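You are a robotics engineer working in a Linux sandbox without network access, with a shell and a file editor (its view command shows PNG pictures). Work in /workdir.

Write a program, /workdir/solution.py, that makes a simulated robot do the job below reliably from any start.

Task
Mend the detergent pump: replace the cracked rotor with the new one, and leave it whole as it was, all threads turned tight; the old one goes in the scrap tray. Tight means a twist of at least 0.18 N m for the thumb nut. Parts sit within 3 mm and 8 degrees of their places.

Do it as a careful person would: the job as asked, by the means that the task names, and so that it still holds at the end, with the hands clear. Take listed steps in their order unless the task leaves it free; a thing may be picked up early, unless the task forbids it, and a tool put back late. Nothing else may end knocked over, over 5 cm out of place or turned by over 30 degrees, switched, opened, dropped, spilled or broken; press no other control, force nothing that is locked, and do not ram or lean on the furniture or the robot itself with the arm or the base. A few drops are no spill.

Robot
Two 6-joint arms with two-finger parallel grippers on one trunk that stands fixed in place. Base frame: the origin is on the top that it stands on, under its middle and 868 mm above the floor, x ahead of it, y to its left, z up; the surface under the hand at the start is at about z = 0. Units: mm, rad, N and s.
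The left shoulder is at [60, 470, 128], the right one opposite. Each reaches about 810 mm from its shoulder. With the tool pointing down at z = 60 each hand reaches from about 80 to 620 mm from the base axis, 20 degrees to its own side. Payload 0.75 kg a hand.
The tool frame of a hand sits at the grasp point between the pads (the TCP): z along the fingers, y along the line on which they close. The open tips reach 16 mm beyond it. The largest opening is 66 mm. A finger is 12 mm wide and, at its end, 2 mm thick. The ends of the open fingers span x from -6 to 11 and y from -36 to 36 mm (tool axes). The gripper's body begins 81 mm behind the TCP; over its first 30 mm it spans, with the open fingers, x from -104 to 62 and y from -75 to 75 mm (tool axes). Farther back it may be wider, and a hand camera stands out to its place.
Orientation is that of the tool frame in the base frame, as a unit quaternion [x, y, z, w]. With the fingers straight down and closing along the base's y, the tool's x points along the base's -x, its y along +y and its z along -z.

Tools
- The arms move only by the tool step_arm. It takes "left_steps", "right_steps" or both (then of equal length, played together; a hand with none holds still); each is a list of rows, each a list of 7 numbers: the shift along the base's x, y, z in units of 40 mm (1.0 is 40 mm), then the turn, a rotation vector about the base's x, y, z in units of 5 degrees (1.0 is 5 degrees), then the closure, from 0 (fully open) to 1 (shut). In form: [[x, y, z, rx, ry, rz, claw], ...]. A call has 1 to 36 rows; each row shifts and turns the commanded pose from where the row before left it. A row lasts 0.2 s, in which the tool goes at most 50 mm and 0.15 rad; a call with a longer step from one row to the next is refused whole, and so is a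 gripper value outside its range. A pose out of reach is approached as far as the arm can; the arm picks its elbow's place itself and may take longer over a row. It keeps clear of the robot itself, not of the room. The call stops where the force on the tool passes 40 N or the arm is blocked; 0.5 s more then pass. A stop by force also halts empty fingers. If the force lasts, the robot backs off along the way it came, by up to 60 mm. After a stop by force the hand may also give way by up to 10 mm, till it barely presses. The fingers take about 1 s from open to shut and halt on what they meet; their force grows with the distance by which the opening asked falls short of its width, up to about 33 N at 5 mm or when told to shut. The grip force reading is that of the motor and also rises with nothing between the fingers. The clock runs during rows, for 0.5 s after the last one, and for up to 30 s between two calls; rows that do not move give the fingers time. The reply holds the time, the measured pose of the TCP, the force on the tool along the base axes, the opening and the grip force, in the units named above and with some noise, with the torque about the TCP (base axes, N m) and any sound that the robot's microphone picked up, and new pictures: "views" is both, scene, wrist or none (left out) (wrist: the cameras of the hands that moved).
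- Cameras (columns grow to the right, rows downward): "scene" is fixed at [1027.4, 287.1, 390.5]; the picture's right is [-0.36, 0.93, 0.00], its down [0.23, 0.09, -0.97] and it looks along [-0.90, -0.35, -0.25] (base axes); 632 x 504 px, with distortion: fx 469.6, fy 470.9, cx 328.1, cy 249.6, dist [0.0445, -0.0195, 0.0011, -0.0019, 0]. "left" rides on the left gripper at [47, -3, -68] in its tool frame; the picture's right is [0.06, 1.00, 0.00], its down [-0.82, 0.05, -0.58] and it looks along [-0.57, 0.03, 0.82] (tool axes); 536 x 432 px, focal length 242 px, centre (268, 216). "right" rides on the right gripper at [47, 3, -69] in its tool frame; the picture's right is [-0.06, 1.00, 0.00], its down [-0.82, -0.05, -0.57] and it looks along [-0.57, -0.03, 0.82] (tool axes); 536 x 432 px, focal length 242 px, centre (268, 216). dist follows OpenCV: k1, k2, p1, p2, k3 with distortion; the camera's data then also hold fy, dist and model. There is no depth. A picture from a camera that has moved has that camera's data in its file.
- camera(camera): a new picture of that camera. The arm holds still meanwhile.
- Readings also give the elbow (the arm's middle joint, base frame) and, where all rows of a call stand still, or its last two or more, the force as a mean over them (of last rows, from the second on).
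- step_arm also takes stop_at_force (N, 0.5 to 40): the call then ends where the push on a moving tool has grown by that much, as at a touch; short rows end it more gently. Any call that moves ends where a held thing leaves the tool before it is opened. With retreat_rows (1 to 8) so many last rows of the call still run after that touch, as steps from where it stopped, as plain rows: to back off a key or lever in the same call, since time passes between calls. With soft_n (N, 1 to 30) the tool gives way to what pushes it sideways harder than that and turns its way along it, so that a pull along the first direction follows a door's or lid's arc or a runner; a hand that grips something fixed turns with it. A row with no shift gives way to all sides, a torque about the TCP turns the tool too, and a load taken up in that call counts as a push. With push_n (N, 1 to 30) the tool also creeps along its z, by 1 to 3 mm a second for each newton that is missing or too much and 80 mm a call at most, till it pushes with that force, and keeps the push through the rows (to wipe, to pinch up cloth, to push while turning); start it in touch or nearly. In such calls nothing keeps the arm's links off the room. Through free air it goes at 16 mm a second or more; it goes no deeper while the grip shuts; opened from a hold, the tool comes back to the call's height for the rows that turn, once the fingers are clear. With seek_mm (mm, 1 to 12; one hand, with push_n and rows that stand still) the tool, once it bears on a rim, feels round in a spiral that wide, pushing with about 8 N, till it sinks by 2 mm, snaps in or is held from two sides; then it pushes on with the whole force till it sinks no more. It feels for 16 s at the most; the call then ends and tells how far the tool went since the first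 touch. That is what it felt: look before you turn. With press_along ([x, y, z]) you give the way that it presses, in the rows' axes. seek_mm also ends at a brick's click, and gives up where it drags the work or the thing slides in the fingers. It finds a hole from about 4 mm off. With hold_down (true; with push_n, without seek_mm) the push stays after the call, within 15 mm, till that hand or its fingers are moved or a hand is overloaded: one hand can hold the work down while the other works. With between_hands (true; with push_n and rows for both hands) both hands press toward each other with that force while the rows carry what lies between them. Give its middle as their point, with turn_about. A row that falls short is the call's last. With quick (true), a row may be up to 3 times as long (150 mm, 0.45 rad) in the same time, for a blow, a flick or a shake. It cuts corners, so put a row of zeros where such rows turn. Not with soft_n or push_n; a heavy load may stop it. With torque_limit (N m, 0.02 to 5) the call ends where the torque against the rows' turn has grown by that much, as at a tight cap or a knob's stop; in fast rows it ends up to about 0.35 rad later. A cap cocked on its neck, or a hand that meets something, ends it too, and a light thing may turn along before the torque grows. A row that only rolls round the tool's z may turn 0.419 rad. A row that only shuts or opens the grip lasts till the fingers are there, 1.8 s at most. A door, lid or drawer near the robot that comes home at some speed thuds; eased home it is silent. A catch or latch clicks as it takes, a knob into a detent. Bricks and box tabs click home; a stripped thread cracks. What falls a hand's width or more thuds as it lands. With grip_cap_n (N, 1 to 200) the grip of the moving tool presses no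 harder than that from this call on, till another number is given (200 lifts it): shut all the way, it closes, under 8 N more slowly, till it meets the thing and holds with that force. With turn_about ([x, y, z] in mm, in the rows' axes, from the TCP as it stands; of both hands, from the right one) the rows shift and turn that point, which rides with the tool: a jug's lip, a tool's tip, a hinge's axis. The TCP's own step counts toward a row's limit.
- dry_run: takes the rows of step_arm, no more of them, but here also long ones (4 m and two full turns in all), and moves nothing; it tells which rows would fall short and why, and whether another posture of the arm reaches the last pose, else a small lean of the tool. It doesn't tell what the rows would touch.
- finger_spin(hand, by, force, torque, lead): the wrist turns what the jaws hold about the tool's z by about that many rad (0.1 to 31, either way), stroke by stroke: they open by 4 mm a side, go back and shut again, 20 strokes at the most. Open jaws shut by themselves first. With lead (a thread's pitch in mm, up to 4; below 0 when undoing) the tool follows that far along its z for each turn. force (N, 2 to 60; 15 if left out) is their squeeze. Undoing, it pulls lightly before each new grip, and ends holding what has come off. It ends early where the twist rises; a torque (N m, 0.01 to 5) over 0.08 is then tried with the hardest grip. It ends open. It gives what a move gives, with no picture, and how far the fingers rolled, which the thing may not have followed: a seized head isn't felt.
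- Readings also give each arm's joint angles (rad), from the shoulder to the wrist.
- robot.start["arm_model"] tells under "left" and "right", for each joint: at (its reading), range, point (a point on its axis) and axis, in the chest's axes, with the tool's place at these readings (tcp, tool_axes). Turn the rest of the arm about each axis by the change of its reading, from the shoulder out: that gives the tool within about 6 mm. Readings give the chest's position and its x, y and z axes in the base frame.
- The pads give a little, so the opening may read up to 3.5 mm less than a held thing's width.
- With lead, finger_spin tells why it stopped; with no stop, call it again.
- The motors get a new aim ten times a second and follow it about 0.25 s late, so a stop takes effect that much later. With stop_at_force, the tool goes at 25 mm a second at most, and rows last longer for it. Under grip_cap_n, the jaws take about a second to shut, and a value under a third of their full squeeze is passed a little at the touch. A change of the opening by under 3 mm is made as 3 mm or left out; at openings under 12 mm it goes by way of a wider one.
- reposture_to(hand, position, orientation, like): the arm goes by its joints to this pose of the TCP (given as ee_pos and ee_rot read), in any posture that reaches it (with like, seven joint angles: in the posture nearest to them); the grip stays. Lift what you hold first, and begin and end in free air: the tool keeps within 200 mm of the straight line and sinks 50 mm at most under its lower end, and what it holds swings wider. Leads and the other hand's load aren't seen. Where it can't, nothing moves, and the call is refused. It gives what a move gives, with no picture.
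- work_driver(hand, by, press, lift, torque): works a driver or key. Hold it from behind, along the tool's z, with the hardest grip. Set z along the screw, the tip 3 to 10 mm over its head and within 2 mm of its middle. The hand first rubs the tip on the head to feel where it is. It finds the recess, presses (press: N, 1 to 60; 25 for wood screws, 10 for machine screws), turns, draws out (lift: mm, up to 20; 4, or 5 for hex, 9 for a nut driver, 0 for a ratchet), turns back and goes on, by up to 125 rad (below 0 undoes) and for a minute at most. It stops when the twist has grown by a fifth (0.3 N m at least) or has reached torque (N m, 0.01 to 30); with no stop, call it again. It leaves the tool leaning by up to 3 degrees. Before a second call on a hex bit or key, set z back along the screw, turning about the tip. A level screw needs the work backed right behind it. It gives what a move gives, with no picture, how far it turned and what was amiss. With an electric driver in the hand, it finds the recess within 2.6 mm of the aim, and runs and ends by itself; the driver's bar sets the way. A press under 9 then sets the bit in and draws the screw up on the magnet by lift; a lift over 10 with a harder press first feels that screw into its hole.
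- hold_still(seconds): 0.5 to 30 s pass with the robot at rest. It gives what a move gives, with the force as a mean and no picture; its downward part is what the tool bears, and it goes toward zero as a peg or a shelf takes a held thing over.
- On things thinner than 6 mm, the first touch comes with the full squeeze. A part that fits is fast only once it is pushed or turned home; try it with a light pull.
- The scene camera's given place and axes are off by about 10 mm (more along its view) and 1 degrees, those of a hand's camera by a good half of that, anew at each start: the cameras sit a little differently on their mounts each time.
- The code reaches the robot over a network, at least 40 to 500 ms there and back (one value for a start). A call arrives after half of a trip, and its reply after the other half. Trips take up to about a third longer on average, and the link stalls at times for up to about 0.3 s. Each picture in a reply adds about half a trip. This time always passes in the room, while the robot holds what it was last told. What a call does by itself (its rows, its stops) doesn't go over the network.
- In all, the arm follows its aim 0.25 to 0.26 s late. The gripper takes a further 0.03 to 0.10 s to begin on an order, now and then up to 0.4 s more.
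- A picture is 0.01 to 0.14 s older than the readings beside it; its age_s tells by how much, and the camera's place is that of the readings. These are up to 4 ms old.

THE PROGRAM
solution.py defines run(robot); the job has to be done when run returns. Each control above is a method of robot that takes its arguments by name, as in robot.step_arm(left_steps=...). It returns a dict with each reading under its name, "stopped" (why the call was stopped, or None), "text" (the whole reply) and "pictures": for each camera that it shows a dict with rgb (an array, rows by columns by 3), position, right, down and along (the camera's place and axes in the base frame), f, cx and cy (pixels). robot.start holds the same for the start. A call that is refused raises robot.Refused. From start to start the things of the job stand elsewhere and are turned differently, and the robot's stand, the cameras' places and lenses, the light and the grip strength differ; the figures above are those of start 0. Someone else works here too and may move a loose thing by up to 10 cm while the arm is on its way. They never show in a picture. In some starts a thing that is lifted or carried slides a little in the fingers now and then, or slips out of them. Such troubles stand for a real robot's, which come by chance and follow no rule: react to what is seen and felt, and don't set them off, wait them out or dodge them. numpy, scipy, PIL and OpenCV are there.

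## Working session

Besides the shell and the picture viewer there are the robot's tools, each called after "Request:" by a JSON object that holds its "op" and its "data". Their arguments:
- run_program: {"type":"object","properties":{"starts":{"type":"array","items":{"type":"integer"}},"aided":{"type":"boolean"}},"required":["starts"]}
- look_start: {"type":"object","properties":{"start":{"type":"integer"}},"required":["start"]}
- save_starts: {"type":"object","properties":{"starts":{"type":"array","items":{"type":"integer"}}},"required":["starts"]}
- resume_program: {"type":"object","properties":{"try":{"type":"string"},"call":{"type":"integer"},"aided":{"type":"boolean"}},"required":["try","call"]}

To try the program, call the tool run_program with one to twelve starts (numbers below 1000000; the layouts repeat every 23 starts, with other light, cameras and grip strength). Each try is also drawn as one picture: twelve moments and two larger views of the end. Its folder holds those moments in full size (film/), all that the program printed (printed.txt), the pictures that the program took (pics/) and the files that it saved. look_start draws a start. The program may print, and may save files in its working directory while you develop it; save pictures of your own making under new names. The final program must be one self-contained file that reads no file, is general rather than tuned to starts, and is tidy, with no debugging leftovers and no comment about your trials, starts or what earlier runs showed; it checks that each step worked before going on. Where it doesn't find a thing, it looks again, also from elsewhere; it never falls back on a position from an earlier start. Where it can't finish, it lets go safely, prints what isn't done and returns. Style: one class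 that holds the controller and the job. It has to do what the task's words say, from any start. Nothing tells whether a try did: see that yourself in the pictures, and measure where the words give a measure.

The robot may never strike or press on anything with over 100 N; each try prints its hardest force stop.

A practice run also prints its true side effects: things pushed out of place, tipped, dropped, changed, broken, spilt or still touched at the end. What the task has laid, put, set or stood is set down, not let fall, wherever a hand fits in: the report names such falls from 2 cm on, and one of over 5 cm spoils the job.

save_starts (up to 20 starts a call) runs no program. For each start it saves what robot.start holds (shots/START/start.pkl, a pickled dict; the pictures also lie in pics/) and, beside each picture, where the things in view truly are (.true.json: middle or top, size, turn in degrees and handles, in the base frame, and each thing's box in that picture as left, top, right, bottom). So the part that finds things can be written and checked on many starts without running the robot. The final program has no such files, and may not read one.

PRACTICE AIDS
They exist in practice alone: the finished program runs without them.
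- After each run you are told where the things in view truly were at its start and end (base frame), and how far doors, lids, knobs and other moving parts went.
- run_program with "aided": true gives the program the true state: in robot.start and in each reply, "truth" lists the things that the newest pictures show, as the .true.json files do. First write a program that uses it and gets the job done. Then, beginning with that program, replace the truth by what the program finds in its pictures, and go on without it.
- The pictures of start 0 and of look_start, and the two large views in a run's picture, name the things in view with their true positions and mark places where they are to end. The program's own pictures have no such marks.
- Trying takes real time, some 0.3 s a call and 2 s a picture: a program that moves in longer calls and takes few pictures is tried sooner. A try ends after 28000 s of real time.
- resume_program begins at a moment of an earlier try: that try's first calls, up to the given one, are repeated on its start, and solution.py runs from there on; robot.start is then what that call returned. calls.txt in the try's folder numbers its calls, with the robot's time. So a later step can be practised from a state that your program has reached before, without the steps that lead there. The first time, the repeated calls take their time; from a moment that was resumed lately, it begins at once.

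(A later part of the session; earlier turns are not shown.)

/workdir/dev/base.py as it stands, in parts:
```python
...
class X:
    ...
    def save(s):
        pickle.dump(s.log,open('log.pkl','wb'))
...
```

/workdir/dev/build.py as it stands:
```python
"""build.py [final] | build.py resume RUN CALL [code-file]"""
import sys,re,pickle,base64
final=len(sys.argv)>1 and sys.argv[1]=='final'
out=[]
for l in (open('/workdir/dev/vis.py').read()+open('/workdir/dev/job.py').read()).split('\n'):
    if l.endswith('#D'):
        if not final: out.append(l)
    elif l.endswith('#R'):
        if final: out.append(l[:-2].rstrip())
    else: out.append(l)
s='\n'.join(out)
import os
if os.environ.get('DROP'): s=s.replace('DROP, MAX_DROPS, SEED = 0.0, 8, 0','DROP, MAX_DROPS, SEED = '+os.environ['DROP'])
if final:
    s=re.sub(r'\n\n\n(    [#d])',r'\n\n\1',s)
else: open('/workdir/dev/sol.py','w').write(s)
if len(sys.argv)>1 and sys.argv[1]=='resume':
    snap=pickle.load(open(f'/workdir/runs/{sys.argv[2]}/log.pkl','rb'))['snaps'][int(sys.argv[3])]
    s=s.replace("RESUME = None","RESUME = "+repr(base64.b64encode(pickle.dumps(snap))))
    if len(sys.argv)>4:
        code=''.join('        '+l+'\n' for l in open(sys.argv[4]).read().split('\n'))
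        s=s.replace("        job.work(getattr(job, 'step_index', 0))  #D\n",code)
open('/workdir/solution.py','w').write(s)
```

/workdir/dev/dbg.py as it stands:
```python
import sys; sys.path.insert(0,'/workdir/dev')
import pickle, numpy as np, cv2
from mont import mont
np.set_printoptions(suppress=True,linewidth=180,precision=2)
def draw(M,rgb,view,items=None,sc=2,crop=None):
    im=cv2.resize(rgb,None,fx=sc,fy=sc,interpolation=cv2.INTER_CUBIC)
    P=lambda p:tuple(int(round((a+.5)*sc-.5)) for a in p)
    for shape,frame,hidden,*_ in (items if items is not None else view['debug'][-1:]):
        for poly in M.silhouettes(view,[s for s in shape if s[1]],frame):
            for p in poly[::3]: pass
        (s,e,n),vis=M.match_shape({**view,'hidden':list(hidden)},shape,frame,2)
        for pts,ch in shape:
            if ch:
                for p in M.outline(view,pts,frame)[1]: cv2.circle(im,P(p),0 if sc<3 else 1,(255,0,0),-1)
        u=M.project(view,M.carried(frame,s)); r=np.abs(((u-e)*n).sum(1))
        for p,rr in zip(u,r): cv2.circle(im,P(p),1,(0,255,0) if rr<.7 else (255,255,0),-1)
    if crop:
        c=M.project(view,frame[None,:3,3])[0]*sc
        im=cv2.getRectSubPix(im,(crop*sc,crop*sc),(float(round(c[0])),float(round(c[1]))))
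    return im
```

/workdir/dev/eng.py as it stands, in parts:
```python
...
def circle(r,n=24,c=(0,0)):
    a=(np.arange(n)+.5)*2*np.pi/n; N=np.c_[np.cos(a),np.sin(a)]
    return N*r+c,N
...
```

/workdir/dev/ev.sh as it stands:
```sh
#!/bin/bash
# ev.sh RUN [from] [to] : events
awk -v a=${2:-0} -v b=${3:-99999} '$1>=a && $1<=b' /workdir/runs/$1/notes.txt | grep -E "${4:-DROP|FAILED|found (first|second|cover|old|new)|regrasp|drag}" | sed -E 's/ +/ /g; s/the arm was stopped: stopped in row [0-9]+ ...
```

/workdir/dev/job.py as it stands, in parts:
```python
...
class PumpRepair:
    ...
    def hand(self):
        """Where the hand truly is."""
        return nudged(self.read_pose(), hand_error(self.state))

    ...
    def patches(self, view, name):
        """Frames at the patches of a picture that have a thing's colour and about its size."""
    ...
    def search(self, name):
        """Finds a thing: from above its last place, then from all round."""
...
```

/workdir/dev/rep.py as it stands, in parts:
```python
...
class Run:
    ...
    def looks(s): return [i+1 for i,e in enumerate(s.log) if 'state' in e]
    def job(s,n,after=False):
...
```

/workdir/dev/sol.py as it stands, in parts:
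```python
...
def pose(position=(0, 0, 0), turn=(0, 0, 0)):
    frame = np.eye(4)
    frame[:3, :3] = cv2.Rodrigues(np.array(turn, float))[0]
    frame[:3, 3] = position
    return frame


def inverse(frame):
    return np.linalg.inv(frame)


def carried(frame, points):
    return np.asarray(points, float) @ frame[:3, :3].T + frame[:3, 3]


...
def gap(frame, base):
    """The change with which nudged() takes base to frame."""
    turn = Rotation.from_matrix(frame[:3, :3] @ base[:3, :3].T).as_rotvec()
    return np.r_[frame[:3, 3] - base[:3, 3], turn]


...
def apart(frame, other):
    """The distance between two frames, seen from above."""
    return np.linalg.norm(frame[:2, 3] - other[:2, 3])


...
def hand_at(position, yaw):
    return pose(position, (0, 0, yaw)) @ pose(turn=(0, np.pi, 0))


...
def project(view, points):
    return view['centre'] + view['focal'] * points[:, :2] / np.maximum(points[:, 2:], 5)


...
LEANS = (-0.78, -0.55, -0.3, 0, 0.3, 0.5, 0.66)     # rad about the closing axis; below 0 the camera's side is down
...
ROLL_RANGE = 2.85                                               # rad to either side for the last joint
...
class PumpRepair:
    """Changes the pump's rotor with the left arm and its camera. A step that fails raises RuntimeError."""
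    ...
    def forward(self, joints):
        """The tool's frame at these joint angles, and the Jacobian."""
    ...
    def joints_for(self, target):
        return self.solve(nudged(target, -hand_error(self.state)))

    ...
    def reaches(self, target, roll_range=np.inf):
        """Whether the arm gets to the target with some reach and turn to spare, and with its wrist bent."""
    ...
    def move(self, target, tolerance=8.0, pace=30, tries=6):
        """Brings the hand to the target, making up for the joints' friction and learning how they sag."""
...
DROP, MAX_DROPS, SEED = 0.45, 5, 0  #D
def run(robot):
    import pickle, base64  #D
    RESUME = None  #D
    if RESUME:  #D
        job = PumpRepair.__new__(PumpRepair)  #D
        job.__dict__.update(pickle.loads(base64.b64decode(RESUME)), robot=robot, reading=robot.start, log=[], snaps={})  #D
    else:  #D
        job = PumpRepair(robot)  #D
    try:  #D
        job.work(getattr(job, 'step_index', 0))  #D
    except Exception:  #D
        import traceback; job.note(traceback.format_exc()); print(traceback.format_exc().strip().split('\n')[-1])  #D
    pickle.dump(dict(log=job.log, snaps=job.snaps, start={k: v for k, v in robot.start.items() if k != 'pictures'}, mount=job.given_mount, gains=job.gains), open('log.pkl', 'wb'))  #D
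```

```bash
cd /workdir && W=210 dev/ev.sh 020_start9 605 622 "." | head -40; echo ...; W=210 dev/ev.sh 020_start9 711 756 "move|FAILED|set down|touch|!!" | head -50
```

```text
605 pump 141 0.6 err [ 3.3 3.1 -1.6] [ 2.4 -3.6 -5.6] hand [-66.5 65.3 154.2 -0.4 -0.4 -50.6 ]
605 remeasure first nut [-77.6 72.6 18.1 1.6 -3.1 146.7] 35 0.9
605 pick first nut [-77.6 72.6 18.1 1.6 -3.1 146.7] merit -10.2 room 13.8 hold up [0.6 0. 0.7] hand lean -0.7
607 fingers 42 -> 41.4 0.
608 move [-113.0 73.7 122.6 -0.9 -40.5 -3.2] miss [-1.3 -3.5 3.7] [-2.2 -0.4 -0.8] lag [ 15.0 -0.5 -8.0 -11.0 -2.5 13.0] F [0.1, -1.3, 0.1]
609 move [-113.0 73.7 54.0 -0.9 -40.5 -3.2] miss [-0.1 -1. 1.2] [-0.3 -0.4 -0.4 ] lag [ 6.0 8.4 -10.4 -2.0 -0.4 4.0] F [-0.9, 0.1, 0.5]
610 pump 45 0.3 err [ 2.1 1.0 -1.0] [ 2.1 -3.5 -5.7] hand [-114.4 70.9 54.9 -1.6 -40.6 -3.9 ]
610 remeasure first nut [-72.1 85.7 11.7 1.8 -2.9 147.1] 38 0.7
611 move [-90.5 86.2 30.5 -0.5 -40.3 -2.8] miss [-9.4 -6.1 10.3] [-0.7 -0.4 -0.5] lag [ 0.7 8.8 -10.8 3.3 -3.4 -1.6 ] F [-0.4, 0.0, 1.1]
612 move [-90.5 86.2 30.5 -0.5 -40.3 -2.8] miss [-9.5 -5.8 9.5] [-0.6 -0.4 -0.5] lag [ -8.2 17.8 -1.8 -5.6 -12.4 7.4 ] F [-1.2, 0.1, 1.2]
613 move [-90.5 86.2 30.5 -0.5 -40.3 -2.8] miss [-9.4 -5.6 9.5] [-0.6 -0.4 -0.5] lag [-17.2 26.8 7.1 -14.6 -21.4 15.0] F [-0.6, -1.2, 0.9]
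614 move [-90.5 86.2 30.5 -0.5 -40.3 -2.8] miss [-9.4 -5.5 9.4] [-0.6 -0.4 -0.5] lag [-26.2 35.8 16.1 -23.6 -30.4 22.8] F [0.0, -0.4, 1.1]
615 move [-90.5 86.2 30.5 -0.5 -40.3 -2.8] miss [-9.4 -5.3 9.3] [-0.5 -0.4 -0.4] lag [-35.2 44.8 25.1 -32.6 -39.4 30.2] F [-0.1, -0.2, 0.9]
616 move [-90.5 86.2 30.5 -0.5 -40.3 -2.8] miss [-9.1 -5.2 9.3] [-0.5 -0.4 -0.4] lag [-44.2 53.8 34.1 -41.6 -48.4 38.3] F [-0.7, 0.0, 0.7]
616 FAILED fit_nut the hand did not get to its place
617 move [-99.3 80.6 132.6 -1.2 -40.6 -3.3 ] miss [-15.2 -22.9 23.9] [-2.5 -0.4 -1.5] lag [ 0.7 8.8 -10.8 3.3 -3.4 -1.6 ] F [0.4, 0.4, -1.8]
618 move [-99.3 80.6 132.6 -1.2 -40.6 -3.3 ] miss [-15.7 -21.6 23.3] [-2.9 0.1 -1.8] lag [ 0.7 -0.1 -1.8 4.4 -12.4 -10.6 ] F [0.1, -2.0, 0.3]
619 move [-99.3 80.6 132.6 -1.2 -40.6 -3.3 ] miss [-15.1 -21.4 21.6] [-2.6 0.0 -2.8] lag [ -8.2 -7.4 7.1 2.7 -21.4 -19.6 ] F [-0.7, -1.7, 0.5]
620 move [-99.3 80.6 132.6 -1.2 -40.6 -3.3 ] miss [-14.5 -19.3 18.8] [-2.4 0.3 -3.1] lag [-17.2 -11.6 16.1 3.9 -30.4 -25.8] F [-1.2, -1.3, 0.7]
621 move [-99.3 80.6 132.6 -1.2 -40.6 -3.3 ] miss [-13.1 -17.6 15.7] [-2.1 0.5 -2.8] lag [-26.2 -11.3 25.1 3.9 -39.4 -28.8] F [-1.2, -0.8, -0.4]
622 move [-99.3 80.6 132.6 -1.2 -40.6 -3.3 ] miss [-11.2 -15.3 12.9] [-1.7 0.7 -2.9] lag [-35.2 -11.3 34.1 3.9 -48.4 -30.1] F [-0.8, -1.2, 1.0]
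622 FAILED fit_nut the hand did not get to its place
622 STEP fit_nut first nut
...
711 set down first nut [ 89.0 -97.1 17.2 50.9 -6.9 120. ] tilt 116.2 hand lean 0.6
712 move [-62.3 44.4 128.2 -4.6 -31.6 -6.4] miss [15.6 -7.8 1.7] [-0.3 -3.8 0.9] lag [-105.0 72.1 39.1 -112. -76.7 37.0] F [0.4, 0.5, -1.4]
713 move [-62.3 44.4 128.2 -4.6 -31.6 -6.4] miss [14.5 -3.5 2.0] [ 0.2 -3.6 1.7] lag [-105.0 63.1 48.1 -103. -67.7 28.0] F [1.1, -1.2, 0.9]
714 move [-62.3 44.4 128.2 -4.6 -31.6 -6.4] miss [11.5 -2.7 0.3] [-0.0 -3.3 0.9] lag [-100.6 54.1 57.1 -94. -70.3 19.0] F [1.2, -2.3, 0.0]
715 move [-62.3 44.4 128.2 -4.6 -31.6 -6.4] miss [ 9.7 -1. 0.6] [ 0.1 -2.8 1.1 ] lag [-100.2 45.1 58.6 -85. -66.4 10.0] F [-1.1, -2.1, -0.1]
716 move [ 78.6 -89.1 128.2 34.8 -4.6 -97.6] miss [ 29.1 18.1 -14.0] [3.8 0.2 6.6] lag [-100.2 36.1 60.1 -76. -66.7 1.0] F [-2.0, 3.7, -1.0]
717 move [ 78.6 -89.1 128.2 34.8 -4.6 -97.6] miss [ 24.5 12.4 -16.1] [3.6 0.8 5.9] lag [-91.2 27.1 69.1 -67. -75.7 -4.3] F [3.6, -4.8, -0.3]
718 move [ 78.6 -89.1 128.2 34.8 -4.6 -97.6] miss [ 21.7 9.3 -16.1] [3.0 0.8 5.1] lag [-82.2 18.1 78.1 -61.0 -84.7 -8.9] F [3.0, -4.2, -0.9]
719 move [ 78.6 -89.1 128.2 34.8 -4.6 -97.6] miss [ 17.9 6.2 -15.5] [2.8 1.3 4.0] lag [-73.2 9.1 87.1 -57.9 -93.7 -12.9] F [2.8, -4.1, 0.4]
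720 move [ 78.6 -89.1 128.2 34.8 -4.6 -97.6] miss [ 14.8 3.6 -13.6] [2.2 1. 3.5] lag [ -64.2 0.1 96.1 -57.3 -102.7 -11.0] F [3.5, -4.1, 0.1]
721 move [ 78.6 -89.1 128.2 34.8 -4.6 -97.6] miss [ 13.1 1.6 -13.2] [2.2 0.8 2.5] lag [ -55.2 -8.8 105.1 -58.2 -111.7 -12.4] F [2.6, -3.7, -0.3]
721 FAILED fit_nut the hand did not get to its place
722 move [ 71.1 -65.0 137.8 36.6 -2.3 -95.0] miss [ 25.0 10.9 -16.2] [3.9 0.1 6.5 ] lag [-100.2 36.1 60.1 -76. -66.7 1.0] F [3.8, -4.6, -0.3]
723 move [ 71.1 -65.0 137.8 36.6 -2.3 -95.0] miss [ 23.1 11.9 -15.1] [3.6 0.5 6.0] lag [-91.2 27.1 69.1 -68.0 -75.7 -7.9] F [3.1, -4.6, 0.3]
724 move [ 71.1 -65.0 137.8 36.6 -2.3 -95.0] miss [ 19.5 8.6 -14.5] [2.9 1.3 4.7 ] lag [-82.2 18.1 78.1 -62.8 -84.7 -16.9] F [2.5, -4.9, -0.3]
725 move [ 71.1 -65.0 137.8 36.6 -2.3 -95.0] miss [ 17.2 6.6 -13.7] [2.7 1.2 4.0] lag [-73.2 9.1 87.1 -63.4 -93.7 -18.5] F [3.3, -3.6, -0.9]
726 move [ 71.1 -65.0 137.8 36.6 -2.3 -95.0] miss [ 14.0 4.1 -11.9] [2.3 0.8 2.9] lag [ -64.2 0.1 96.1 -63.4 -102.7 -18.8] F [2.8, -4.3, -0.8]
727 move [ 71.1 -65.0 137.8 36.6 -2.3 -95.0] miss [ 11.2 2.1 -10.6] [1.8 0.7 2.3] lag [ -55.2 -8.8 105.1 -63.4 -111.7 -18.8] F [3.1, -4.2, 0.1]
727 FAILED fit_nut the hand did not get to its place
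728 move [ 71.6 -51.8 137.5 38.1 -0.2 -92.7] miss [22.4 12.8 -6.1 ] [ 2.5 -0.4 6.2] lag [-100.2 36.1 60.1 -76. -66.7 1.0] F [-0.3, -1.2, 0.3]
729 move [ 71.6 -51.8 137.5 38.1 -0.2 -92.7] miss [21.7 12.7 -6.7 ] [2.5 0.3 5.7] lag [-91.2 27.1 69.1 -70.1 -75.7 -7.9] F [-0.6, -0.3, -0.1]
730 move [ 71.6 -51.8 137.5 38.1 -0.2 -92.7] miss [18.5 10.0 -7.6 ] [2.4 0.9 4.7] lag [-82.2 18.1 78.1 -67.2 -84.7 -16.9] F [0.2, -1.5, 0.4]
731 move [ 71.6 -51.8 137.5 38.1 -0.2 -92.7] miss [ 15.4 7.1 -11.8 ] [2.4 1.0 3.6] lag [-73.2 9.1 87.1 -66.4 -93.7 -20.1 ] F [3.1, -4.5, 0.4]
732 move [ 71.6 -51.8 137.5 38.1 -0.2 -92.7] miss [ 12.6 5.4 -12.3 ] [2.2 1. 2.8] lag [ -64.2 0.1 96.1 -65.2 -102.7 -21.5] F [1.6, -2.7, 0.3]
733 move [ 71.6 -51.8 137.5 38.1 -0.2 -92.7] miss [ 10.5 2.8 -10.6 ] [1.6 0.7 2.1] lag [ -55.2 -8.8 105.1 -63.9 -111.7 -21.6] F [2.1, -3.9, -0.3]
733 FAILED fit_nut the hand did not get to its place
734 move [ 71.8 -38.5 137.1 39.2 1.8 -90.5] miss [20.4 13.3 -5.3] [ 2.4 -0.3 6.3] lag [-100.2 36.1 60.1 -76. -66.7 1.0] F [0.5, 0.1, 0.3]
735 move [ 71.8 -38.5 137.1 39.2 1.8 -90.5] miss [19.8 13.3 -6.5] [2.6 0.0 5.8] lag [-91.2 27.1 69.1 -74.2 -75.7 -7.9] F [1.4, -1.6, 0.3]
736 move [ 71.8 -38.5 137.1 39.2 1.8 -90.5] miss [16.7 10.9 -7.8] [2.6 0.7 4.6] lag [-82.2 18.1 78.1 -71.5 -84.7 -16.9] F [1.8, -0.9, 0.3]
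737 move [ 71.8 -38.5 137.1 39.2 1.8 -90.5] miss [ 14.1 8.5 -11.8] [2.6 0.9 3.6] lag [-73.2 9.1 87.1 -69.4 -93.7 -22.6] F [2.5, -3.5, 0.1]
738 move [ 71.8 -38.5 137.1 39.2 1.8 -90.5] miss [ 11.7 6.1 -11.2] [2.1 1.2 3.0] lag [ -64.2 0.1 96.1 -67.5 -102.7 -25.9] F [1.9, -4.0, 0.4]
739 move [ 71.8 -38.5 137.1 39.2 1.8 -90.5] miss [ 9.9 4.4 -9.8] [2.0 0.5 1.8] lag [ -55.2 -8.8 105.1 -69.2 -111.7 -26.5] F [2.3, -3.3, -0.1]
740 move [ 78.7 -31.1 130.8 40.6 3.5 -88.5] miss [17.2 17.0 -7.4 ] [ 3.2 -0.1 6.2] lag [-100.2 36.1 60.1 -76. -66.7 1.0] F [-3.0, 2.8, -0.2]
741 move [ 78.7 -31.1 130.8 40.6 3.5 -88.5] miss [17.9 16.3 -7.6 ] [3. 0.1 5.7] lag [-91.2 27.1 69.1 -71.9 -75.7 -7.9] F [-1.1, 0.6, -0.6]
742 move [ 78.7 -31.1 130.8 40.6 3.5 -88.5] miss [15.0 11.6 -9. ] [2.3 0.7 4.7] lag [-82.2 18.1 78.1 -67.7 -84.7 -16.9] F [1.8, -2.4, 0.6]
743 move [ 78.7 -31.1 130.8 40.6 3.5 -88.5] miss [ 14.0 9.9 -10. ] [2.5 0.6 3.6] lag [-73.2 9.1 87.1 -68.5 -93.7 -25.9] F [3.9, -3.9, 0.3]
744 move [ 78.7 -31.1 130.8 40.6 3.5 -88.5] miss [ 10.7 6.8 -11.1 ] [2.2 1.2 2.8] lag [ -64.2 0.1 96.1 -64.2 -102.7 -29.8] F [3.7, -3.1, -0.8]
745 move [ 78.7 -31.1 130.8 40.6 3.5 -88.5] miss [ 9.1 5.3 -10.5 ] [1.7 0.8 2.3] lag [ -55.2 -8.8 105.1 -64.0 -111.7 -29.3] F [3.6, -2.9, -0.1]
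746 move [-92.4 -54.2 220. -0. -0. -67.1] miss [ 28.3 -5.3 -11.1 ] [ 1.6 -0.6 6.8] lag [-100.2 36.1 60.1 -76. -66.7 1.0] F [1.6, -2.2, 0.9]
747 move [-92.4 -54.2 220. -0. -0. -67.1] miss [ 22.2 -4. -10.6 ] [ 1.6 -0.1 5.9] lag [-91.2 27.1 69.1 -67. -65.9 -7.9] F [1.7, -2.3, 0.6]
748 move [-92.4 -54.2 220. -0. -0. -67.1] miss [ 17.5 -4.7 -11. ] [1.6 0.2 4.7] lag [-82.2 18.1 78.1 -61.1 -66.0 -16.9] F [1.4, -2.3, 1.2]
749 move [-92.4 -54.2 220. -0. -0. -67.1] miss [ 14.4 -3.8 -10.2 ] [1.2 0.5 3.7] lag [-73.2 9.1 87.1 -59.3 -66.0 -25.9] F [1.1, -2.4, 0.9]
750 move [-92.4 -54.2 220. -0. -0. -67.1] miss [ 10.9 -1. -10.6 ] [1.5 0.3 2.7] lag [-64.2 0.1 96.1 -60.8 -63.7 -34.9] F [1.2, -2.3, 0.3]
751 move [-92.4 -54.2 220. -0. -0. -67.1] miss [ 6.3 -0.4 -10.3 ] [2.0 0.7 1.5] lag [-55.2 -8.8 99.1 -59.2 -62.3 -43.9] F [0.7, -0.6, -0.7]
753 move [-93.8 79.9 220. -0. -0. -52.5] miss [-6.7 -1.2 -5.6] [0.2 0.4 1.2] lag [-46.2 -17.8 101.6 -60.1 -66.8 -47.6] F [1.2, -1.8, 1.0]
754 set down first nut [-96.3 70.7 15.7 30.8 -45.6 60. ] tilt 106.1 hand lean 0.6
755 move [ -99.6 68.3 134.5 19.7 -29.0 -145.8] miss [1.8 0.4 6.5] [5.0 0.8 0.4] lag [-55.2 -14.4 92.6 -62.4 -59.9 -56.6] F [-0.1, -0.4, 1.1]
756 move [ -99.6 68.3 60.5 19.7 -29.0 -145.8] miss [-2.7 5.9 9.8] [ 4.6 1.4 -0.5] lag [-46.2 -23.4 101.6 -69.0 -68.9 -47.6] F [0.0, -0.4, 0.7]
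```

```bash
cd /workdir && cat dev/v18.py; python3 - <<'E'
import pickle
L=pickle.load(open('runs/020_start11/log.pkl','rb'))['log']
for i in range(180,270):
    t=L[i].get('truth')
    if t:
        n=[(x.get('centre'),x.get('tilt')) for x in t if x['name']=='thumb nut']
        print(i,n,L[i]['extra'])
E
ls runs/020_start11 runs/020_start11/film
```

```text
from rep import *
import sys
R=Run(sys.argv[1])
for n in map(int,sys.argv[2:]):
    e=R.log[n-1]; q=e['left_joint angles']; f=pose(e['left_ee_pos'],Rotation.from_quat(e['left_ee_rot']).as_rotvec())
    print(n,np.array(q)[JOINTS],f[:3,3].round(),'z',f[:3,2],'x',f[:3,0],'F',e['left_contact_force'],'w',e['left_width'],[x[:70] for x in e['extra']][:1])
180 [([322.0, 260.0, 114.0], 0), ([213.0, 219.0, 8.0], 0)] []
181 [([426.0, 223.0, 109.0], 1), ([213.0, 219.0, 8.0], 0)] []
182 [([438.0, 498.0, 13.0], 90), ([213.0, 219.0, 8.0], 0)] ['heard: thud']
183 [([436.0, 509.0, 13.0], 90), ([213.0, 219.0, 8.0], 0)] []
184 [([436.0, 509.0, 13.0], 90), ([213.0, 219.0, 8.0], 0)] []
185 [([436.0, 509.0, 13.0], 90), ([213.0, 219.0, 8.0], 0)] []
186 [([436.0, 509.0, 13.0], 90), ([213.0, 219.0, 8.0], 0)] []
187 [([436.0, 509.0, 13.0], 90), ([213.0, 219.0, 8.0], 0)] []
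188 [([436.0, 509.0, 13.0], 90), ([213.0, 219.0, 8.0], 0)] []
189 [([436.0, 509.0, 13.0], 90), ([213.0, 219.0, 8.0], 0)] []
190 [([436.0, 509.0, 13.0], 90), ([213.0, 219.0, 8.0], 0)] []
191 [([436.0, 509.0, 13.0], 90), ([213.0, 219.0, 8.0], 0)] []
192 [([436.0, 509.0, 13.0], 90), ([213.0, 219.0, 8.0], 0)] []
193 [([436.0, 509.0, 13.0], 90), ([213.0, 219.0, 8.0], 0)] []
194 [([436.0, 509.0, 13.0], 90), ([213.0, 219.0, 8.0], 0)] []
195 [([436.0, 509.0, 13.0], 90), ([213.0, 219.0, 8.0], 0)] []
196 [([436.0, 509.0, 13.0], 90), ([213.0, 219.0, 8.0], 0)] []
197 [([436.0, 509.0, 13.0], 90), ([213.0, 219.0, 8.0], 0)] []
198 [([436.0, 509.0, 13.0], 90), ([213.0, 219.0, 8.0], 0)] []
199 [([436.0, 509.0, 13.0], 90), ([213.0, 219.0, 8.0], 0)] []
200 [([436.0, 509.0, 13.0], 90), ([213.0, 219.0, 8.0], 0)] []
201 [([436.0, 509.0, 13.0], 90), ([213.0, 219.0, 8.0], 0)] []
202 [([436.0, 509.0, 13.0], 90), ([213.0, 219.0, 8.0], 0)] []
203 [([436.0, 509.0, 13.0], 90), ([213.0, 219.0, 8.0], 0)] []
204 [([436.0, 509.0, 13.0], 90), ([213.0, 219.0, 8.0], 0)] []
205 [([436.0, 509.0, 13.0], 90), ([213.0, 219.0, 8.0], 0)] []
206 [([436.0, 509.0, 13.0], 90), ([213.0, 219.0, 8.0], 0)] []
207 [([436.0, 509.0, 13.0], 90), ([213.0, 219.0, 8.0], 0)] []
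208 [([436.0, 509.0, 13.0], 90), ([213.0, 219.0, 8.0], 0)] []
209 [([436.0, 509.0, 13.0], 90), ([213.0, 219.0, 8.0], 0)] []
210 [([436.0, 509.0, 13.0], 90), ([213.0, 219.0, 8.0], 0)] []
211 [([436.0, 509.0, 13.0], 90), ([213.0, 219.0, 8.0], 0)] []
212 [([436.0, 509.0, 13.0], 90), ([213.0, 219.0, 8.0], 0)] []
213 [([436.0, 509.0, 13.0], 90), ([213.0, 219.0, 8.0], 0)] []
214 [([436.0, 509.0, 13.0], 90), ([213.0, 219.0, 8.0], 0)] []
215 [([436.0, 509.0, 13.0], 90), ([213.0, 219.0, 8.0], 0)] []
216 [([436.0, 509.0, 13.0], 90), ([213.0, 219.0, 8.0], 0)] []
217 [([436.0, 509.0, 13.0], 90), ([213.0, 219.0, 8.0], 0)] []
218 [([436.0, 509.0, 13.0], 90), ([213.0, 219.0, 8.0], 0)] []
219 [([436.0, 509.0, 13.0], 90), ([213.0, 219.0, 8.0], 0)] []
220 [([436.0, 509.0, 13.0], 90), ([213.0, 219.0, 8.0], 0)] []
221 [([436.0, 509.0, 13.0], 90), ([213.0, 219.0, 8.0], 0)] []
222 [([436.0, 509.0, 13.0], 90), ([213.0, 219.0, 8.0], 0)] []
223 [([436.0, 509.0, 13.0], 90), ([213.0, 219.0, 8.0], 0)] []
224 [([436.0, 509.0, 13.0], 90), ([213.0, 219.0, 8.0], 0)] []
225 [([436.0, 509.0, 13.0], 90), ([213.0, 219.0, 8.0], 0)] []
226 [([436.0, 509.0, 13.0], 90), ([213.0, 219.0, 8.0], 0)] []
227 [([436.0, 509.0, 13.0], 90), ([213.0, 219.0, 8.0], 0)] []
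228 [([436.0, 509.0, 13.0], 90), ([213.0, 219.0, 8.0], 0)] []
229 [([436.0, 509.0, 13.0], 90), ([213.0, 219.0, 8.0], 0)] []
230 [([436.0, 509.0, 13.0], 90), ([213.0, 219.0, 8.0], 0)] []
231 [([436.0, 509.0, 13.0], 90), ([213.0, 219.0, 8.0], 0)] []
232 [([436.0, 509.0, 13.0], 90), ([213.0, 219.0, 8.0], 0)] []
233 [([436.0, 509.0, 13.0], 90), ([213.0, 219.0, 8.0], 0)] []
234 [([436.0, 509.0, 13.0], 90), ([213.0, 219.0, 8.0], 0)] []
235 [([436.0, 509.0, 13.0], 90), ([213.0, 219.0, 8.0], 0)] []
236 [([436.0, 509.0, 13.0], 90), ([213.0, 219.0, 8.0], 0)] []
237 [([436.0, 509.0, 13.0], 90), ([213.0, 219.0, 8.0], 0)] []
238 [([436.0, 509.0, 13.0], 90), ([213.0, 219.0, 8.0], 0)] []
239 [([436.0, 509.0, 13.0], 90), ([213.0, 219.0, 8.0], 0)] []
240 [([436.0, 509.0, 13.0], 90), ([213.0, 219.0, 8.0], 0)] []
241 [([436.0, 509.0, 13.0], 90), ([213.0, 219.0, 8.0], 0)] []
242 [([436.0, 509.0, 13.0], 90), ([213.0, 219.0, 8.0], 0)] []
243 [([436.0, 509.0, 13.0], 90), ([213.0, 219.0, 8.0], 0)] []
244 [([436.0, 509.0, 13.0], 90), ([213.0, 219.0, 8.0], 0)] []
245 [([436.0, 509.0, 13.0], 90), ([213.0, 219.0, 8.0], 0)] []
246 [([436.0, 509.0, 13.0], 90), ([213.0, 219.0, 8.0], 0)] []
247 [([436.0, 509.0, 13.0], 90), ([213.0, 219.0, 8.0], 0)] []
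248 [([436.0, 509.0, 13.0], 90), ([213.0, 219.0, 8.0], 0)] []
249 [([436.0, 509.0, 13.0], 90), ([213.0, 219.0, 8.0], 0)] []
250 [([436.0, 509.0, 13.0], 90), ([213.0, 219.0, 8.0], 0)] []
251 [([436.0, 509.0, 13.0], 90), ([213.0, 219.0, 8.0], 0)] []
252 [([436.0, 509.0, 13.0], 90), ([213.0, 219.0, 8.0], 0)] []
253 [([436.0, 509.0, 13.0], 90), ([213.0, 219.0, 8.0], 0)] []
254 [([436.0, 509.0, 13.0], 90), ([213.0, 219.0, 8.0], 0)] []
255 [([436.0, 509.0, 13.0], 90), ([213.0, 219.0, 8.0], 0)] []
256 [([436.0, 509.0, 13.0], 90), ([213.0, 219.0, 8.0], 0)] []
257 [([436.0, 509.0, 13.0], 90), ([213.0, 219.0, 8.0], 0)] []
258 [([436.0, 509.0, 13.0], 90), ([213.0, 219.0, 8.0], 0)] []
259 [([436.0, 509.0, 13.0], 90), ([213.0, 219.0, 8.0], 0)] []
260 [([436.0, 509.0, 13.0], 90), ([213.0, 219.0, 8.0], 0)] []
261 [([436.0, 509.0, 13.0], 90), ([213.0, 219.0, 8.0], 0)] []
262 [([436.0, 509.0, 13.0], 90), ([213.0, 219.0, 8.0], 0)] []
263 [([436.0, 509.0, 13.0], 90), ([213.0, 219.0, 8.0], 0)] []
264 [([436.0, 509.0, 13.0], 90), ([213.0, 219.0, 8.0], 0)] []
265 [([436.0, 509.0, 13.0], 90), ([213.0, 219.0, 8.0], 0)] []
266 [([436.0, 509.0, 13.0], 90), ([213.0, 219.0, 8.0], 0)] []
267 [([436.0, 509.0, 13.0], 90), ([213.0, 219.0, 8.0], 0)] []
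268 [([436.0, 509.0, 13.0], 90), ([213.0, 219.0, 8.0], 0)] []
269 [([436.0, 509.0, 13.0], 90), ([213.0, 219.0, 8.0], 0)] []
runs/020_start11:
calls.txt
film
film.png
log.pkl
notes.txt
pics
printed.txt
solution.py

runs/020_start11/film:
00_0s.png
01_49s.png
02_104s.png
03_172s.png
04_270s.png
05_416s.png
06_671s.png
07_831s.png
08_1028s.png
09_1271s.png
10_1565s.png
11_1882s.png
```

```bash
cd /workdir/dev && python3 v18.py 020_start9 609 611 616 617 622 | cut -c1-200; cd ..; W=190 dev/ev.sh 020_start11 183 260 "inspect|candidate|found|FAILED" | head -30; python3 - <<'E'
import pickle,numpy as np
d=pickle.load(open('runs/020_start9/log.pkl','rb'))
print(np.array(d['start']['arm_model']['left']['range']).round(2).tolist())
import re,glob
for r in ['015_start0','015_start1','015_start10','015_start12','015_start3','015_start8','020_start4','020_start5','020_start13','020_start19']:
    v=[]
    for l in open(f'runs/{r}/notes.txt'):
        m=re.search(r'lag \[([^\]]*)\]',l)
        if m: v.append(np.array(m.group(1).split(),float))
    v=np.array(v); print(r,v.min(0).round(),v.max(0).round())
E
```

```text
609 [ 1.81 -0.26  2.69 -0.84  1.07  2.36] [152. 296.  57.] z [ 0.67 -0.02 -0.74] x [-0.74 -0.01 -0.67] F [-0.9, 0.1, 0.5] w 41.4 []
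611 [ 1.72 -0.24  2.75 -0.91  0.99  2.39] [168. 304.  43.] z [ 0.67 -0.02 -0.74] x [-0.75 -0.01 -0.67] F [-0.4, 0.0, 1.1] w 41.4 []
616 [ 1.72 -0.24  2.75 -0.92  0.99  2.4 ] [168. 305.  42.] z [ 0.67 -0.01 -0.74] x [-0.75 -0.01 -0.67] F [-0.7, 0.0, 0.7] w 41.4 []
617 [ 1.8  -0.52  2.48 -0.75  1.38  2.03] [153. 282. 158.] z [ 0.68 -0.06 -0.73] x [-0.74 -0.02 -0.68] F [0.4, 0.4, -1.8] w 41.4 []
622 [ 1.77 -0.55  2.52 -0.75  1.33  1.99] [157. 290. 148.] z [ 0.66 -0.07 -0.75] x [-0.75  0.   -0.66] F [-0.8, -1.2, 1.0] w 41.4 []
183 FAILED remove_nut dropped
192 inspect second nut [370.2 261.4 8. ] 9 [([436.0, 509.0, 13.0], -78.0, 90), ([213.0, 219.0, 8.0], 4.0, 0)]
196 candidate second nut [358.6 293.4 10.1] low -1.4 tilt 68.4 yaw 59.2 25 0.4
196 candidate second nut [352.0 290.3 55.2] low 43.2 tilt 75.3 yaw 114.7 36 0.3
196 candidate second nut [347.8 286.7 82.0] low 68.4 tilt 111.2 yaw 140.4 39 0.3
196 candidate second nut [358.0 294.2 10.1] low -1.5 tilt 69.0 yaw 124.4 24 0.3
198 inspect second nut [657.2 387.3 8. ] 0 [([436.0, 509.0, 13.0], -78.0, 90), ([213.0, 219.0, 8.0], 4.0, 0)]
202 inspect second nut [356.4 304.8 8. ] 0 [([436.0, 509.0, 13.0], -78.0, 90), ([213.0, 219.0, 8.0], 4.0, 0)]
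204 inspect second nut [508.5 452.2 8. ] 0 [([436.0, 509.0, 13.0], -78.0, 90), ([213.0, 219.0, 8.0], 4.0, 0)]
206 inspect second nut [20.0 48.4 8. ] 0 [([436.0, 509.0, 13.0], -78.0, 90), ([213.0, 219.0, 8.0], 4.0, 0)]
210 inspect second nut [512.0 280.3 8. ] 0 [([436.0, 509.0, 13.0], -78.0, 90), ([213.0, 219.0, 8.0], 4.0, 0)]
212 inspect second nut [55.5 9.1 8. ] 0 [([436.0, 509.0, 13.0], -78.0, 90), ([213.0, 219.0, 8.0], 4.0, 0)]
216 inspect second nut [346.7 232.6 8. ] 0 [([436.0, 509.0, 13.0], -78.0, 90), ([213.0, 219.0, 8.0], 4.0, 0)]
220 inspect second nut [366.4 264.1 8. ] 8 [([436.0, 509.0, 13.0], -78.0, 90), ([213.0, 219.0, 8.0], 4.0, 0)]
224 candidate second nut [357.2 295.3 12.4] low 0.8 tilt 69.0 yaw 126.5 30 0.4
224 candidate second nut [351.0 289.8 65.5] low 53.2 tilt 84.7 yaw -4.9 39 0.3
224 candidate second nut [358.9 292.7 11.4] low -0.1 tilt 68.8 yaw 121.0 25 0.4
224 candidate second nut [351.4 290.1 56.6] low 44.7 tilt 73.2 yaw 75.2 36 0.3
226 inspect second nut [642.1 291. 8. ] 0 [([436.0, 509.0, 13.0], -78.0, 90), ([213.0, 219.0, 8.0], 4.0, 0)]
228 inspect second nut [641.4 314.6 8. ] 0 [([436.0, 509.0, 13.0], -78.0, 90), ([213.0, 219.0, 8.0], 4.0, 0)]
230 inspect second nut [643.2 344.9 8. ] 0 [([436.0, 509.0, 13.0], -78.0, 90), ([213.0, 219.0, 8.0], 4.0, 0)]
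234 inspect second nut [346.9 289.2 8. ] 3 [([436.0, 509.0, 13.0], -78.0, 90), ([213.0, 219.0, 8.0], 4.0, 0)]
238 candidate second nut [357.8 296.6 9.7] low -1.0 tilt 51.3 yaw 42.1 29 0.4
238 candidate second nut [355.4 297.2 11.4] low 0. tilt 66.3 yaw 121.6 28 0.4
238 candidate second nut [353.3 301.6 13.5] low 2.0 tilt 66.1 yaw 170.0 27 0.3
242 inspect second nut [341.6 200.1 8. ] 0 [([436.0, 509.0, 13.0], -78.0, 90), ([213.0, 219.0, 8.0], 4.0, 0)]
244 inspect second nut [352.9 323.2 8. ] 3 [([436.0, 509.0, 13.0], -78.0, 90), ([213.0, 219.0, 8.0], 4.0, 0)]
248 candidate second nut [351.5 277.8 7.7] low -3.2 tilt 45.1 yaw 134.5 10 0.9
248 candidate second nut [352.9 276.3 6.7 ] low -4.0 tilt 54.4 yaw 179.3 9 0.6
248 candidate second nut [342.0 295.2 62.4] low 50.2 tilt 80.7 yaw 2.9 28 0.2
[[-3.05, 3.05], [-1.82, 1.22], [0.0, 0.0], [0.03, 3.11], [-3.05, 3.05], [-1.83, 2.2], [-3.05, 3.05]]
015_start0 [ -8. -23. -15. -11. -52. -13.] [14. 14. 38. 12. -0. 27.]
015_start1 [ -5. -26.  -7.  -9. -61. -25.] [14. 19. 37.  6. -6. 15.]
015_start10 [ -4. -36. -10.  -5. -38. -20.] [ 6. 15. 32.  7. -4. 18.]
015_start12 [-12. -18.  -9.  -8. -48. -44.] [ 6. 14. 21. 10. -5. 10.]
015_start3 [ -7. -13. -14.  -5. -51. -16.] [10. 20. 20.  7. -3. 12.]
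015_start8 [ -8. -16.  -3.  -9. -51.  -7.] [ 11.  23.  26.   5. -11.  17.]
020_start4 [-12. -17.  -3.  -7. -52. -47.] [ 7. 16. 33. 10. -8.  7.]
020_start5 [-16. -31. -12. -68. -52. -33.] [ 5. 20. 39.  9. -9. 60.]
020_start13 [-18. -12. -17. -10. -48. -25.] [ 7. 29. 16. 21. -5.  8.]
020_start19 [-10. -19. -39. -10. -53. -10.] [ 9. 21. 20. 12.  6. 23.]
```

```bash
cd /workdir && grep -l dry_run dev/*.py runs/*/solution.py | head; grep -h -i -m3 "fall short\|would" runs/*/printed.txt | head -8 | cut -c1-400; cat dev/v12.py | head -40; cat dev/rep.py
```

```text
from rep import *
import sys
R=Run(sys.argv[1]); ims=[]
for a in sys.argv[2:]:
    n,name=a.split(':'); n=int(n); name={'1':'first nut','2':'second nut','c':'cover','o':'old rotor','n':'new rotor'}[name]
    n=max(k for k in R.looks() if k<=n)
    j,v=R.job(n,True); f=inverse(j.mount())@j.hold if j.held==name else inverse(v['camera'])@j.loose[name]
    ims.append(draw(M,j.reading['pictures']['left']['rgb'],v,[(THINGS[name]['shape'],f,v['hidden'][:4])],sc=1))
mont(ims,'/workdir/dev/m.png',3)
from dbg import *
import importlib, json, glob, os
import sol as M; from sol import *
from PIL import Image
class Run:
        s.path=path if path.startswith('/') else '/workdir/runs/'+path
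        s.d=pickle.load(open(s.path+'/log.pkl','rb')); s.log=s.d['log']
        s.start=dict(s.d['start']); s.start['pictures']={'left':s.pic(0)} if os.path.exists(s.path+'/pics/000_left.json') else {}
        s.off=s.d.get('offset',0)
    def pic(s,n):
        if n: n=sorted(int(os.path.basename(f).split('_')[0]) for f in glob.glob(s.path+'/pics/*_left.json'))[s.shots().index(n)-len(s.shots())]
        j=json.load(open(f'{s.path}/pics/{n:03d}_left.json'))
        p={k:(np.array(v) if isinstance(v,list) else v) for k,v in j.items()}
        p['rgb']=np.array(Image.open(f'{s.path}/pics/{n:03d}_left.png').convert('RGB')); return p
    def fresh(s):
        if 'snaps' not in s.d: return PumpRepair(s)
        import copy
        j=PumpRepair.__new__(PumpRepair); j.__dict__.update(copy.deepcopy(s.d['snaps'][min(s.d['snaps'])]),robot=s,log=[],snaps={}); return j
    def shots(s): return [i+1 for i,e in enumerate(s.log) if e['options'].get('views')]
    def looks(s): return [i+1 for i,e in enumerate(s.log) if 'state' in e]
    def job(s,n,after=False):
        e=s.log[n-1]; j=s.fresh(); j.note=lambda *a:None
        j.reading=dict(e); j.reading['pictures']={'left':s.pic(n)}
        j.state=e['state_after' if after and 'state_after' in e else 'state'].copy(); j.doubt=e['doubt'].copy(); j.gains=s.d['gains']
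        j.rotor,j.has_cover,j.nuts_on=e['flags']; j.rotor='old rotor' if j.rotor is True else j.rotor; j.held,j.hold,j.loose=e['held'],e['hold'],e['loose']
        j.camera_known=j.pump_known=True; j.joints=j.solve(j.read_pose())
        v=make_view(j.reading['pictures']['left'],j.gains)
        v['hidden']=silhouettes(v,finger_shape(j.reading['left_width']),inverse(j.mount()))
        if j.held: v['hidden']+=silhouettes(v,THINGS[j.held]['shape'],inverse(j.mount())@j.hold)
        v['camera']=j.hand()@j.mount()
        return j,v
    def truth(s,n=None):
        t=s.d['start'].get('truth') if n is None else s.log[n-1].get('truth')
        return t
```

```bash
cd /workdir/dev && cat > v19.py <<'E'
from rep import *
import sys
R=Run(sys.argv[1]); P=np.array(eval(sys.argv[2]),float); a,b=int(sys.argv[3]),int(sys.argv[4]); ims=[]
for n in R.looks():
    if not a<=n<=b: continue
    j,v=R.job(n,True)
    c=carried(inverse(v['camera']),[P]); px=project(v,c)[0]
    if c[0,2]>0 and (px>0).all() and (px<v['size']).all():
        ps=j.patches(v,'second nut')
        print(n,j.hand()[:3,3].round(),px.round(),[p[:2,3].round().tolist() for p in ps if apart(p,pose(P))<80])
        im=j.reading['pictures']['left']['rgb'].copy(); cv2.circle(im,tuple(px.astype(int)),25,(255,0,0),1); ims.append(im)
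from PIL import Image
ims=ims[:6]
while len(ims)%3: ims.append(np.zeros_like(ims[0]))
Image.fromarray(np.vstack([np.hstack(ims[i:i+3]) for i in range(0,len(ims),3)])).save('m.png')
E
python3 v19.py 020_start11 "(436,509,13)" 183 260
```

```text
196 [281. 247. 136.] [354. 327.] []
200 [236. 291. 270.] [512.  96.] []
224 [270. 243. 159.] [351. 316.] []
232 [309. 450. 269.] [309. 185.] []
238 [275. 251. 137.] [347. 328.] [[444.0, 523.0]]
244 [364. 316. 149.] [533. 101.] []
248 [270. 231. 135.] [368. 331.] []
250 [343. 527. 150.] [229. 204.] []
256 [292. 630. 270.] [127. 123.] [[429.0, 507.0]]
258 [443. 507. 147.] [276. 108.] []
```

View /workdir/dev/m.png

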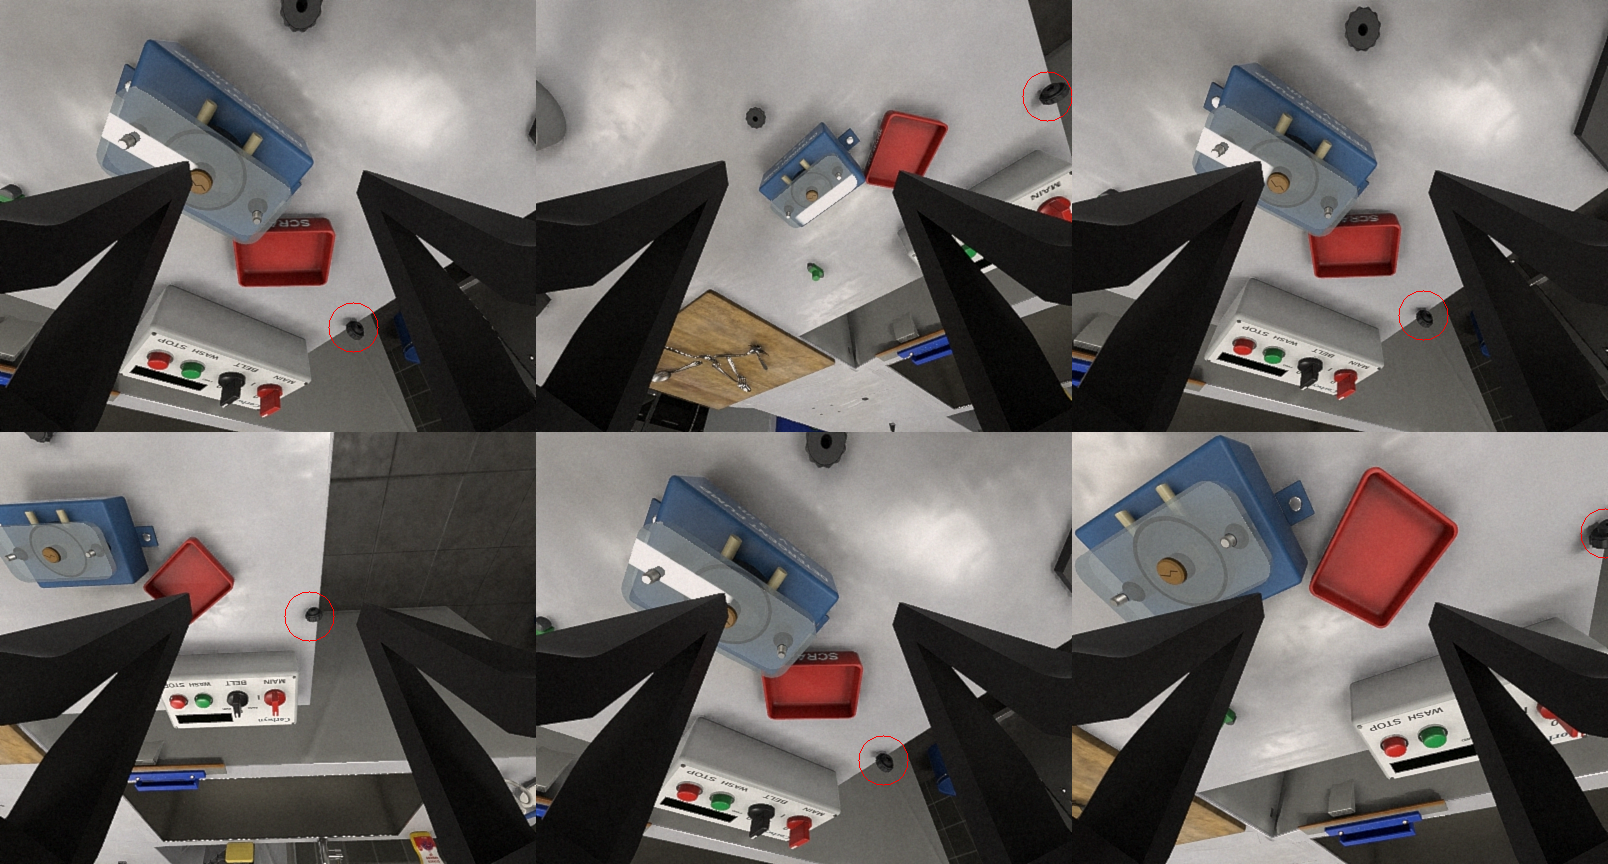

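View /workdir/runs/020_start11/film/05_416s.png

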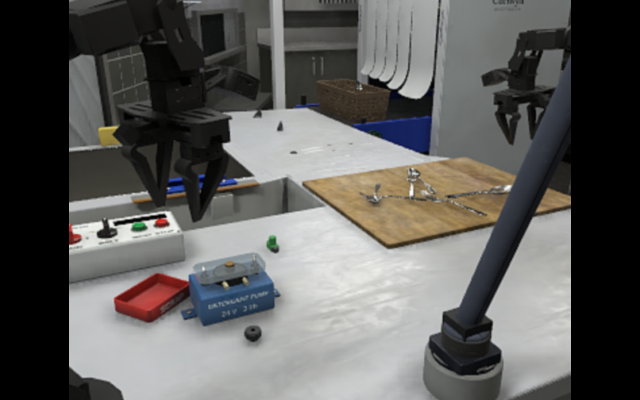

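```bash
cd /workdir/dev && python3 v19.py 020_start11 "(436,509,13)" 249 259 && cp m.png m2.png
```

```text
250 [343. 527. 150.] [229. 204.] []
256 [292. 630. 270.] [127. 123.] [[429.0, 507.0]]
258 [443. 507. 147.] [276. 108.] []
```

View /workdir/dev/m2.png

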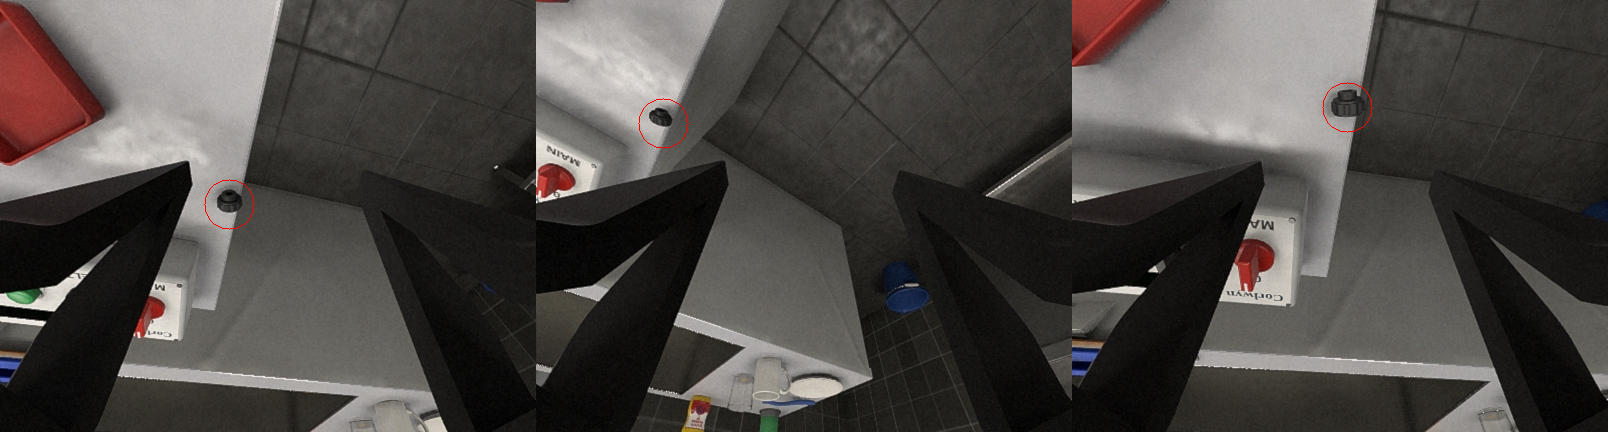

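```bash
cd /workdir && cat > dev/c2.txt <<'E'
E
python3 dev/build.py && python3 - <<'E'
s=open('/workdir/dev/sol.py').read()
s=s[:s.index('def run(robot)')]+'''
def run(robot):
    import pickle
    job=PumpRepair(robot); rng=np.random.default_rng(0); out=[]
    job.move(job.shoulder @ pose(turn=(0,0,-0.8)) @ hand_at((330,0,200),0))
    n=0
    while n<260:
        r=rng.uniform(70,260) if n%3 else rng.uniform(200,560); b=np.radians(rng.uniform(-110,20))
        if n%3==0 and n%2==0:
            a=rng.uniform(-0.5,2.2); p=rng.uniform(70,200)*np.array([np.cos(a),np.sin(a)])
        else: p=job.shoulder[:2,3]+r*np.array([np.cos(b),np.sin(b)])
        t=pose((*p,rng.choice([15,60,130])),(0,0,rng.uniform(-np.pi,np.pi)))@pose(turn=(0,np.pi+rng.choice(LEANS),0))
        if not job.reaches(t,ROLL_RANGE): continue
        n+=1
        q=job.joints_for(t); start=job.forward(job.command)[0]; roll=q[5]-job.command[5]
        rows=[np.r_[0,0,0,-start[:3,2]*roll/4]]*4
        w=gap(t,start@pose(turn=(0,0,-roll))); rows+=[w/4]*4
        rows=[[float(v) for v in (*row[:3]/40,*np.degrees(row[3:])/5,0)] for row in rows]
        try: rep=robot.dry_run(left_steps=rows); txt=rep['text']; keys=list(rep)
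        except robot.Refused as e: txt='REFUSED '+str(e); keys=[]
        out.append((t,q,txt,keys))
    pickle.dump(out,open('dry.pkl','wb'))
'''
open('/workdir/solution.py','w').write(s)
E
```

```text
(no output)
```

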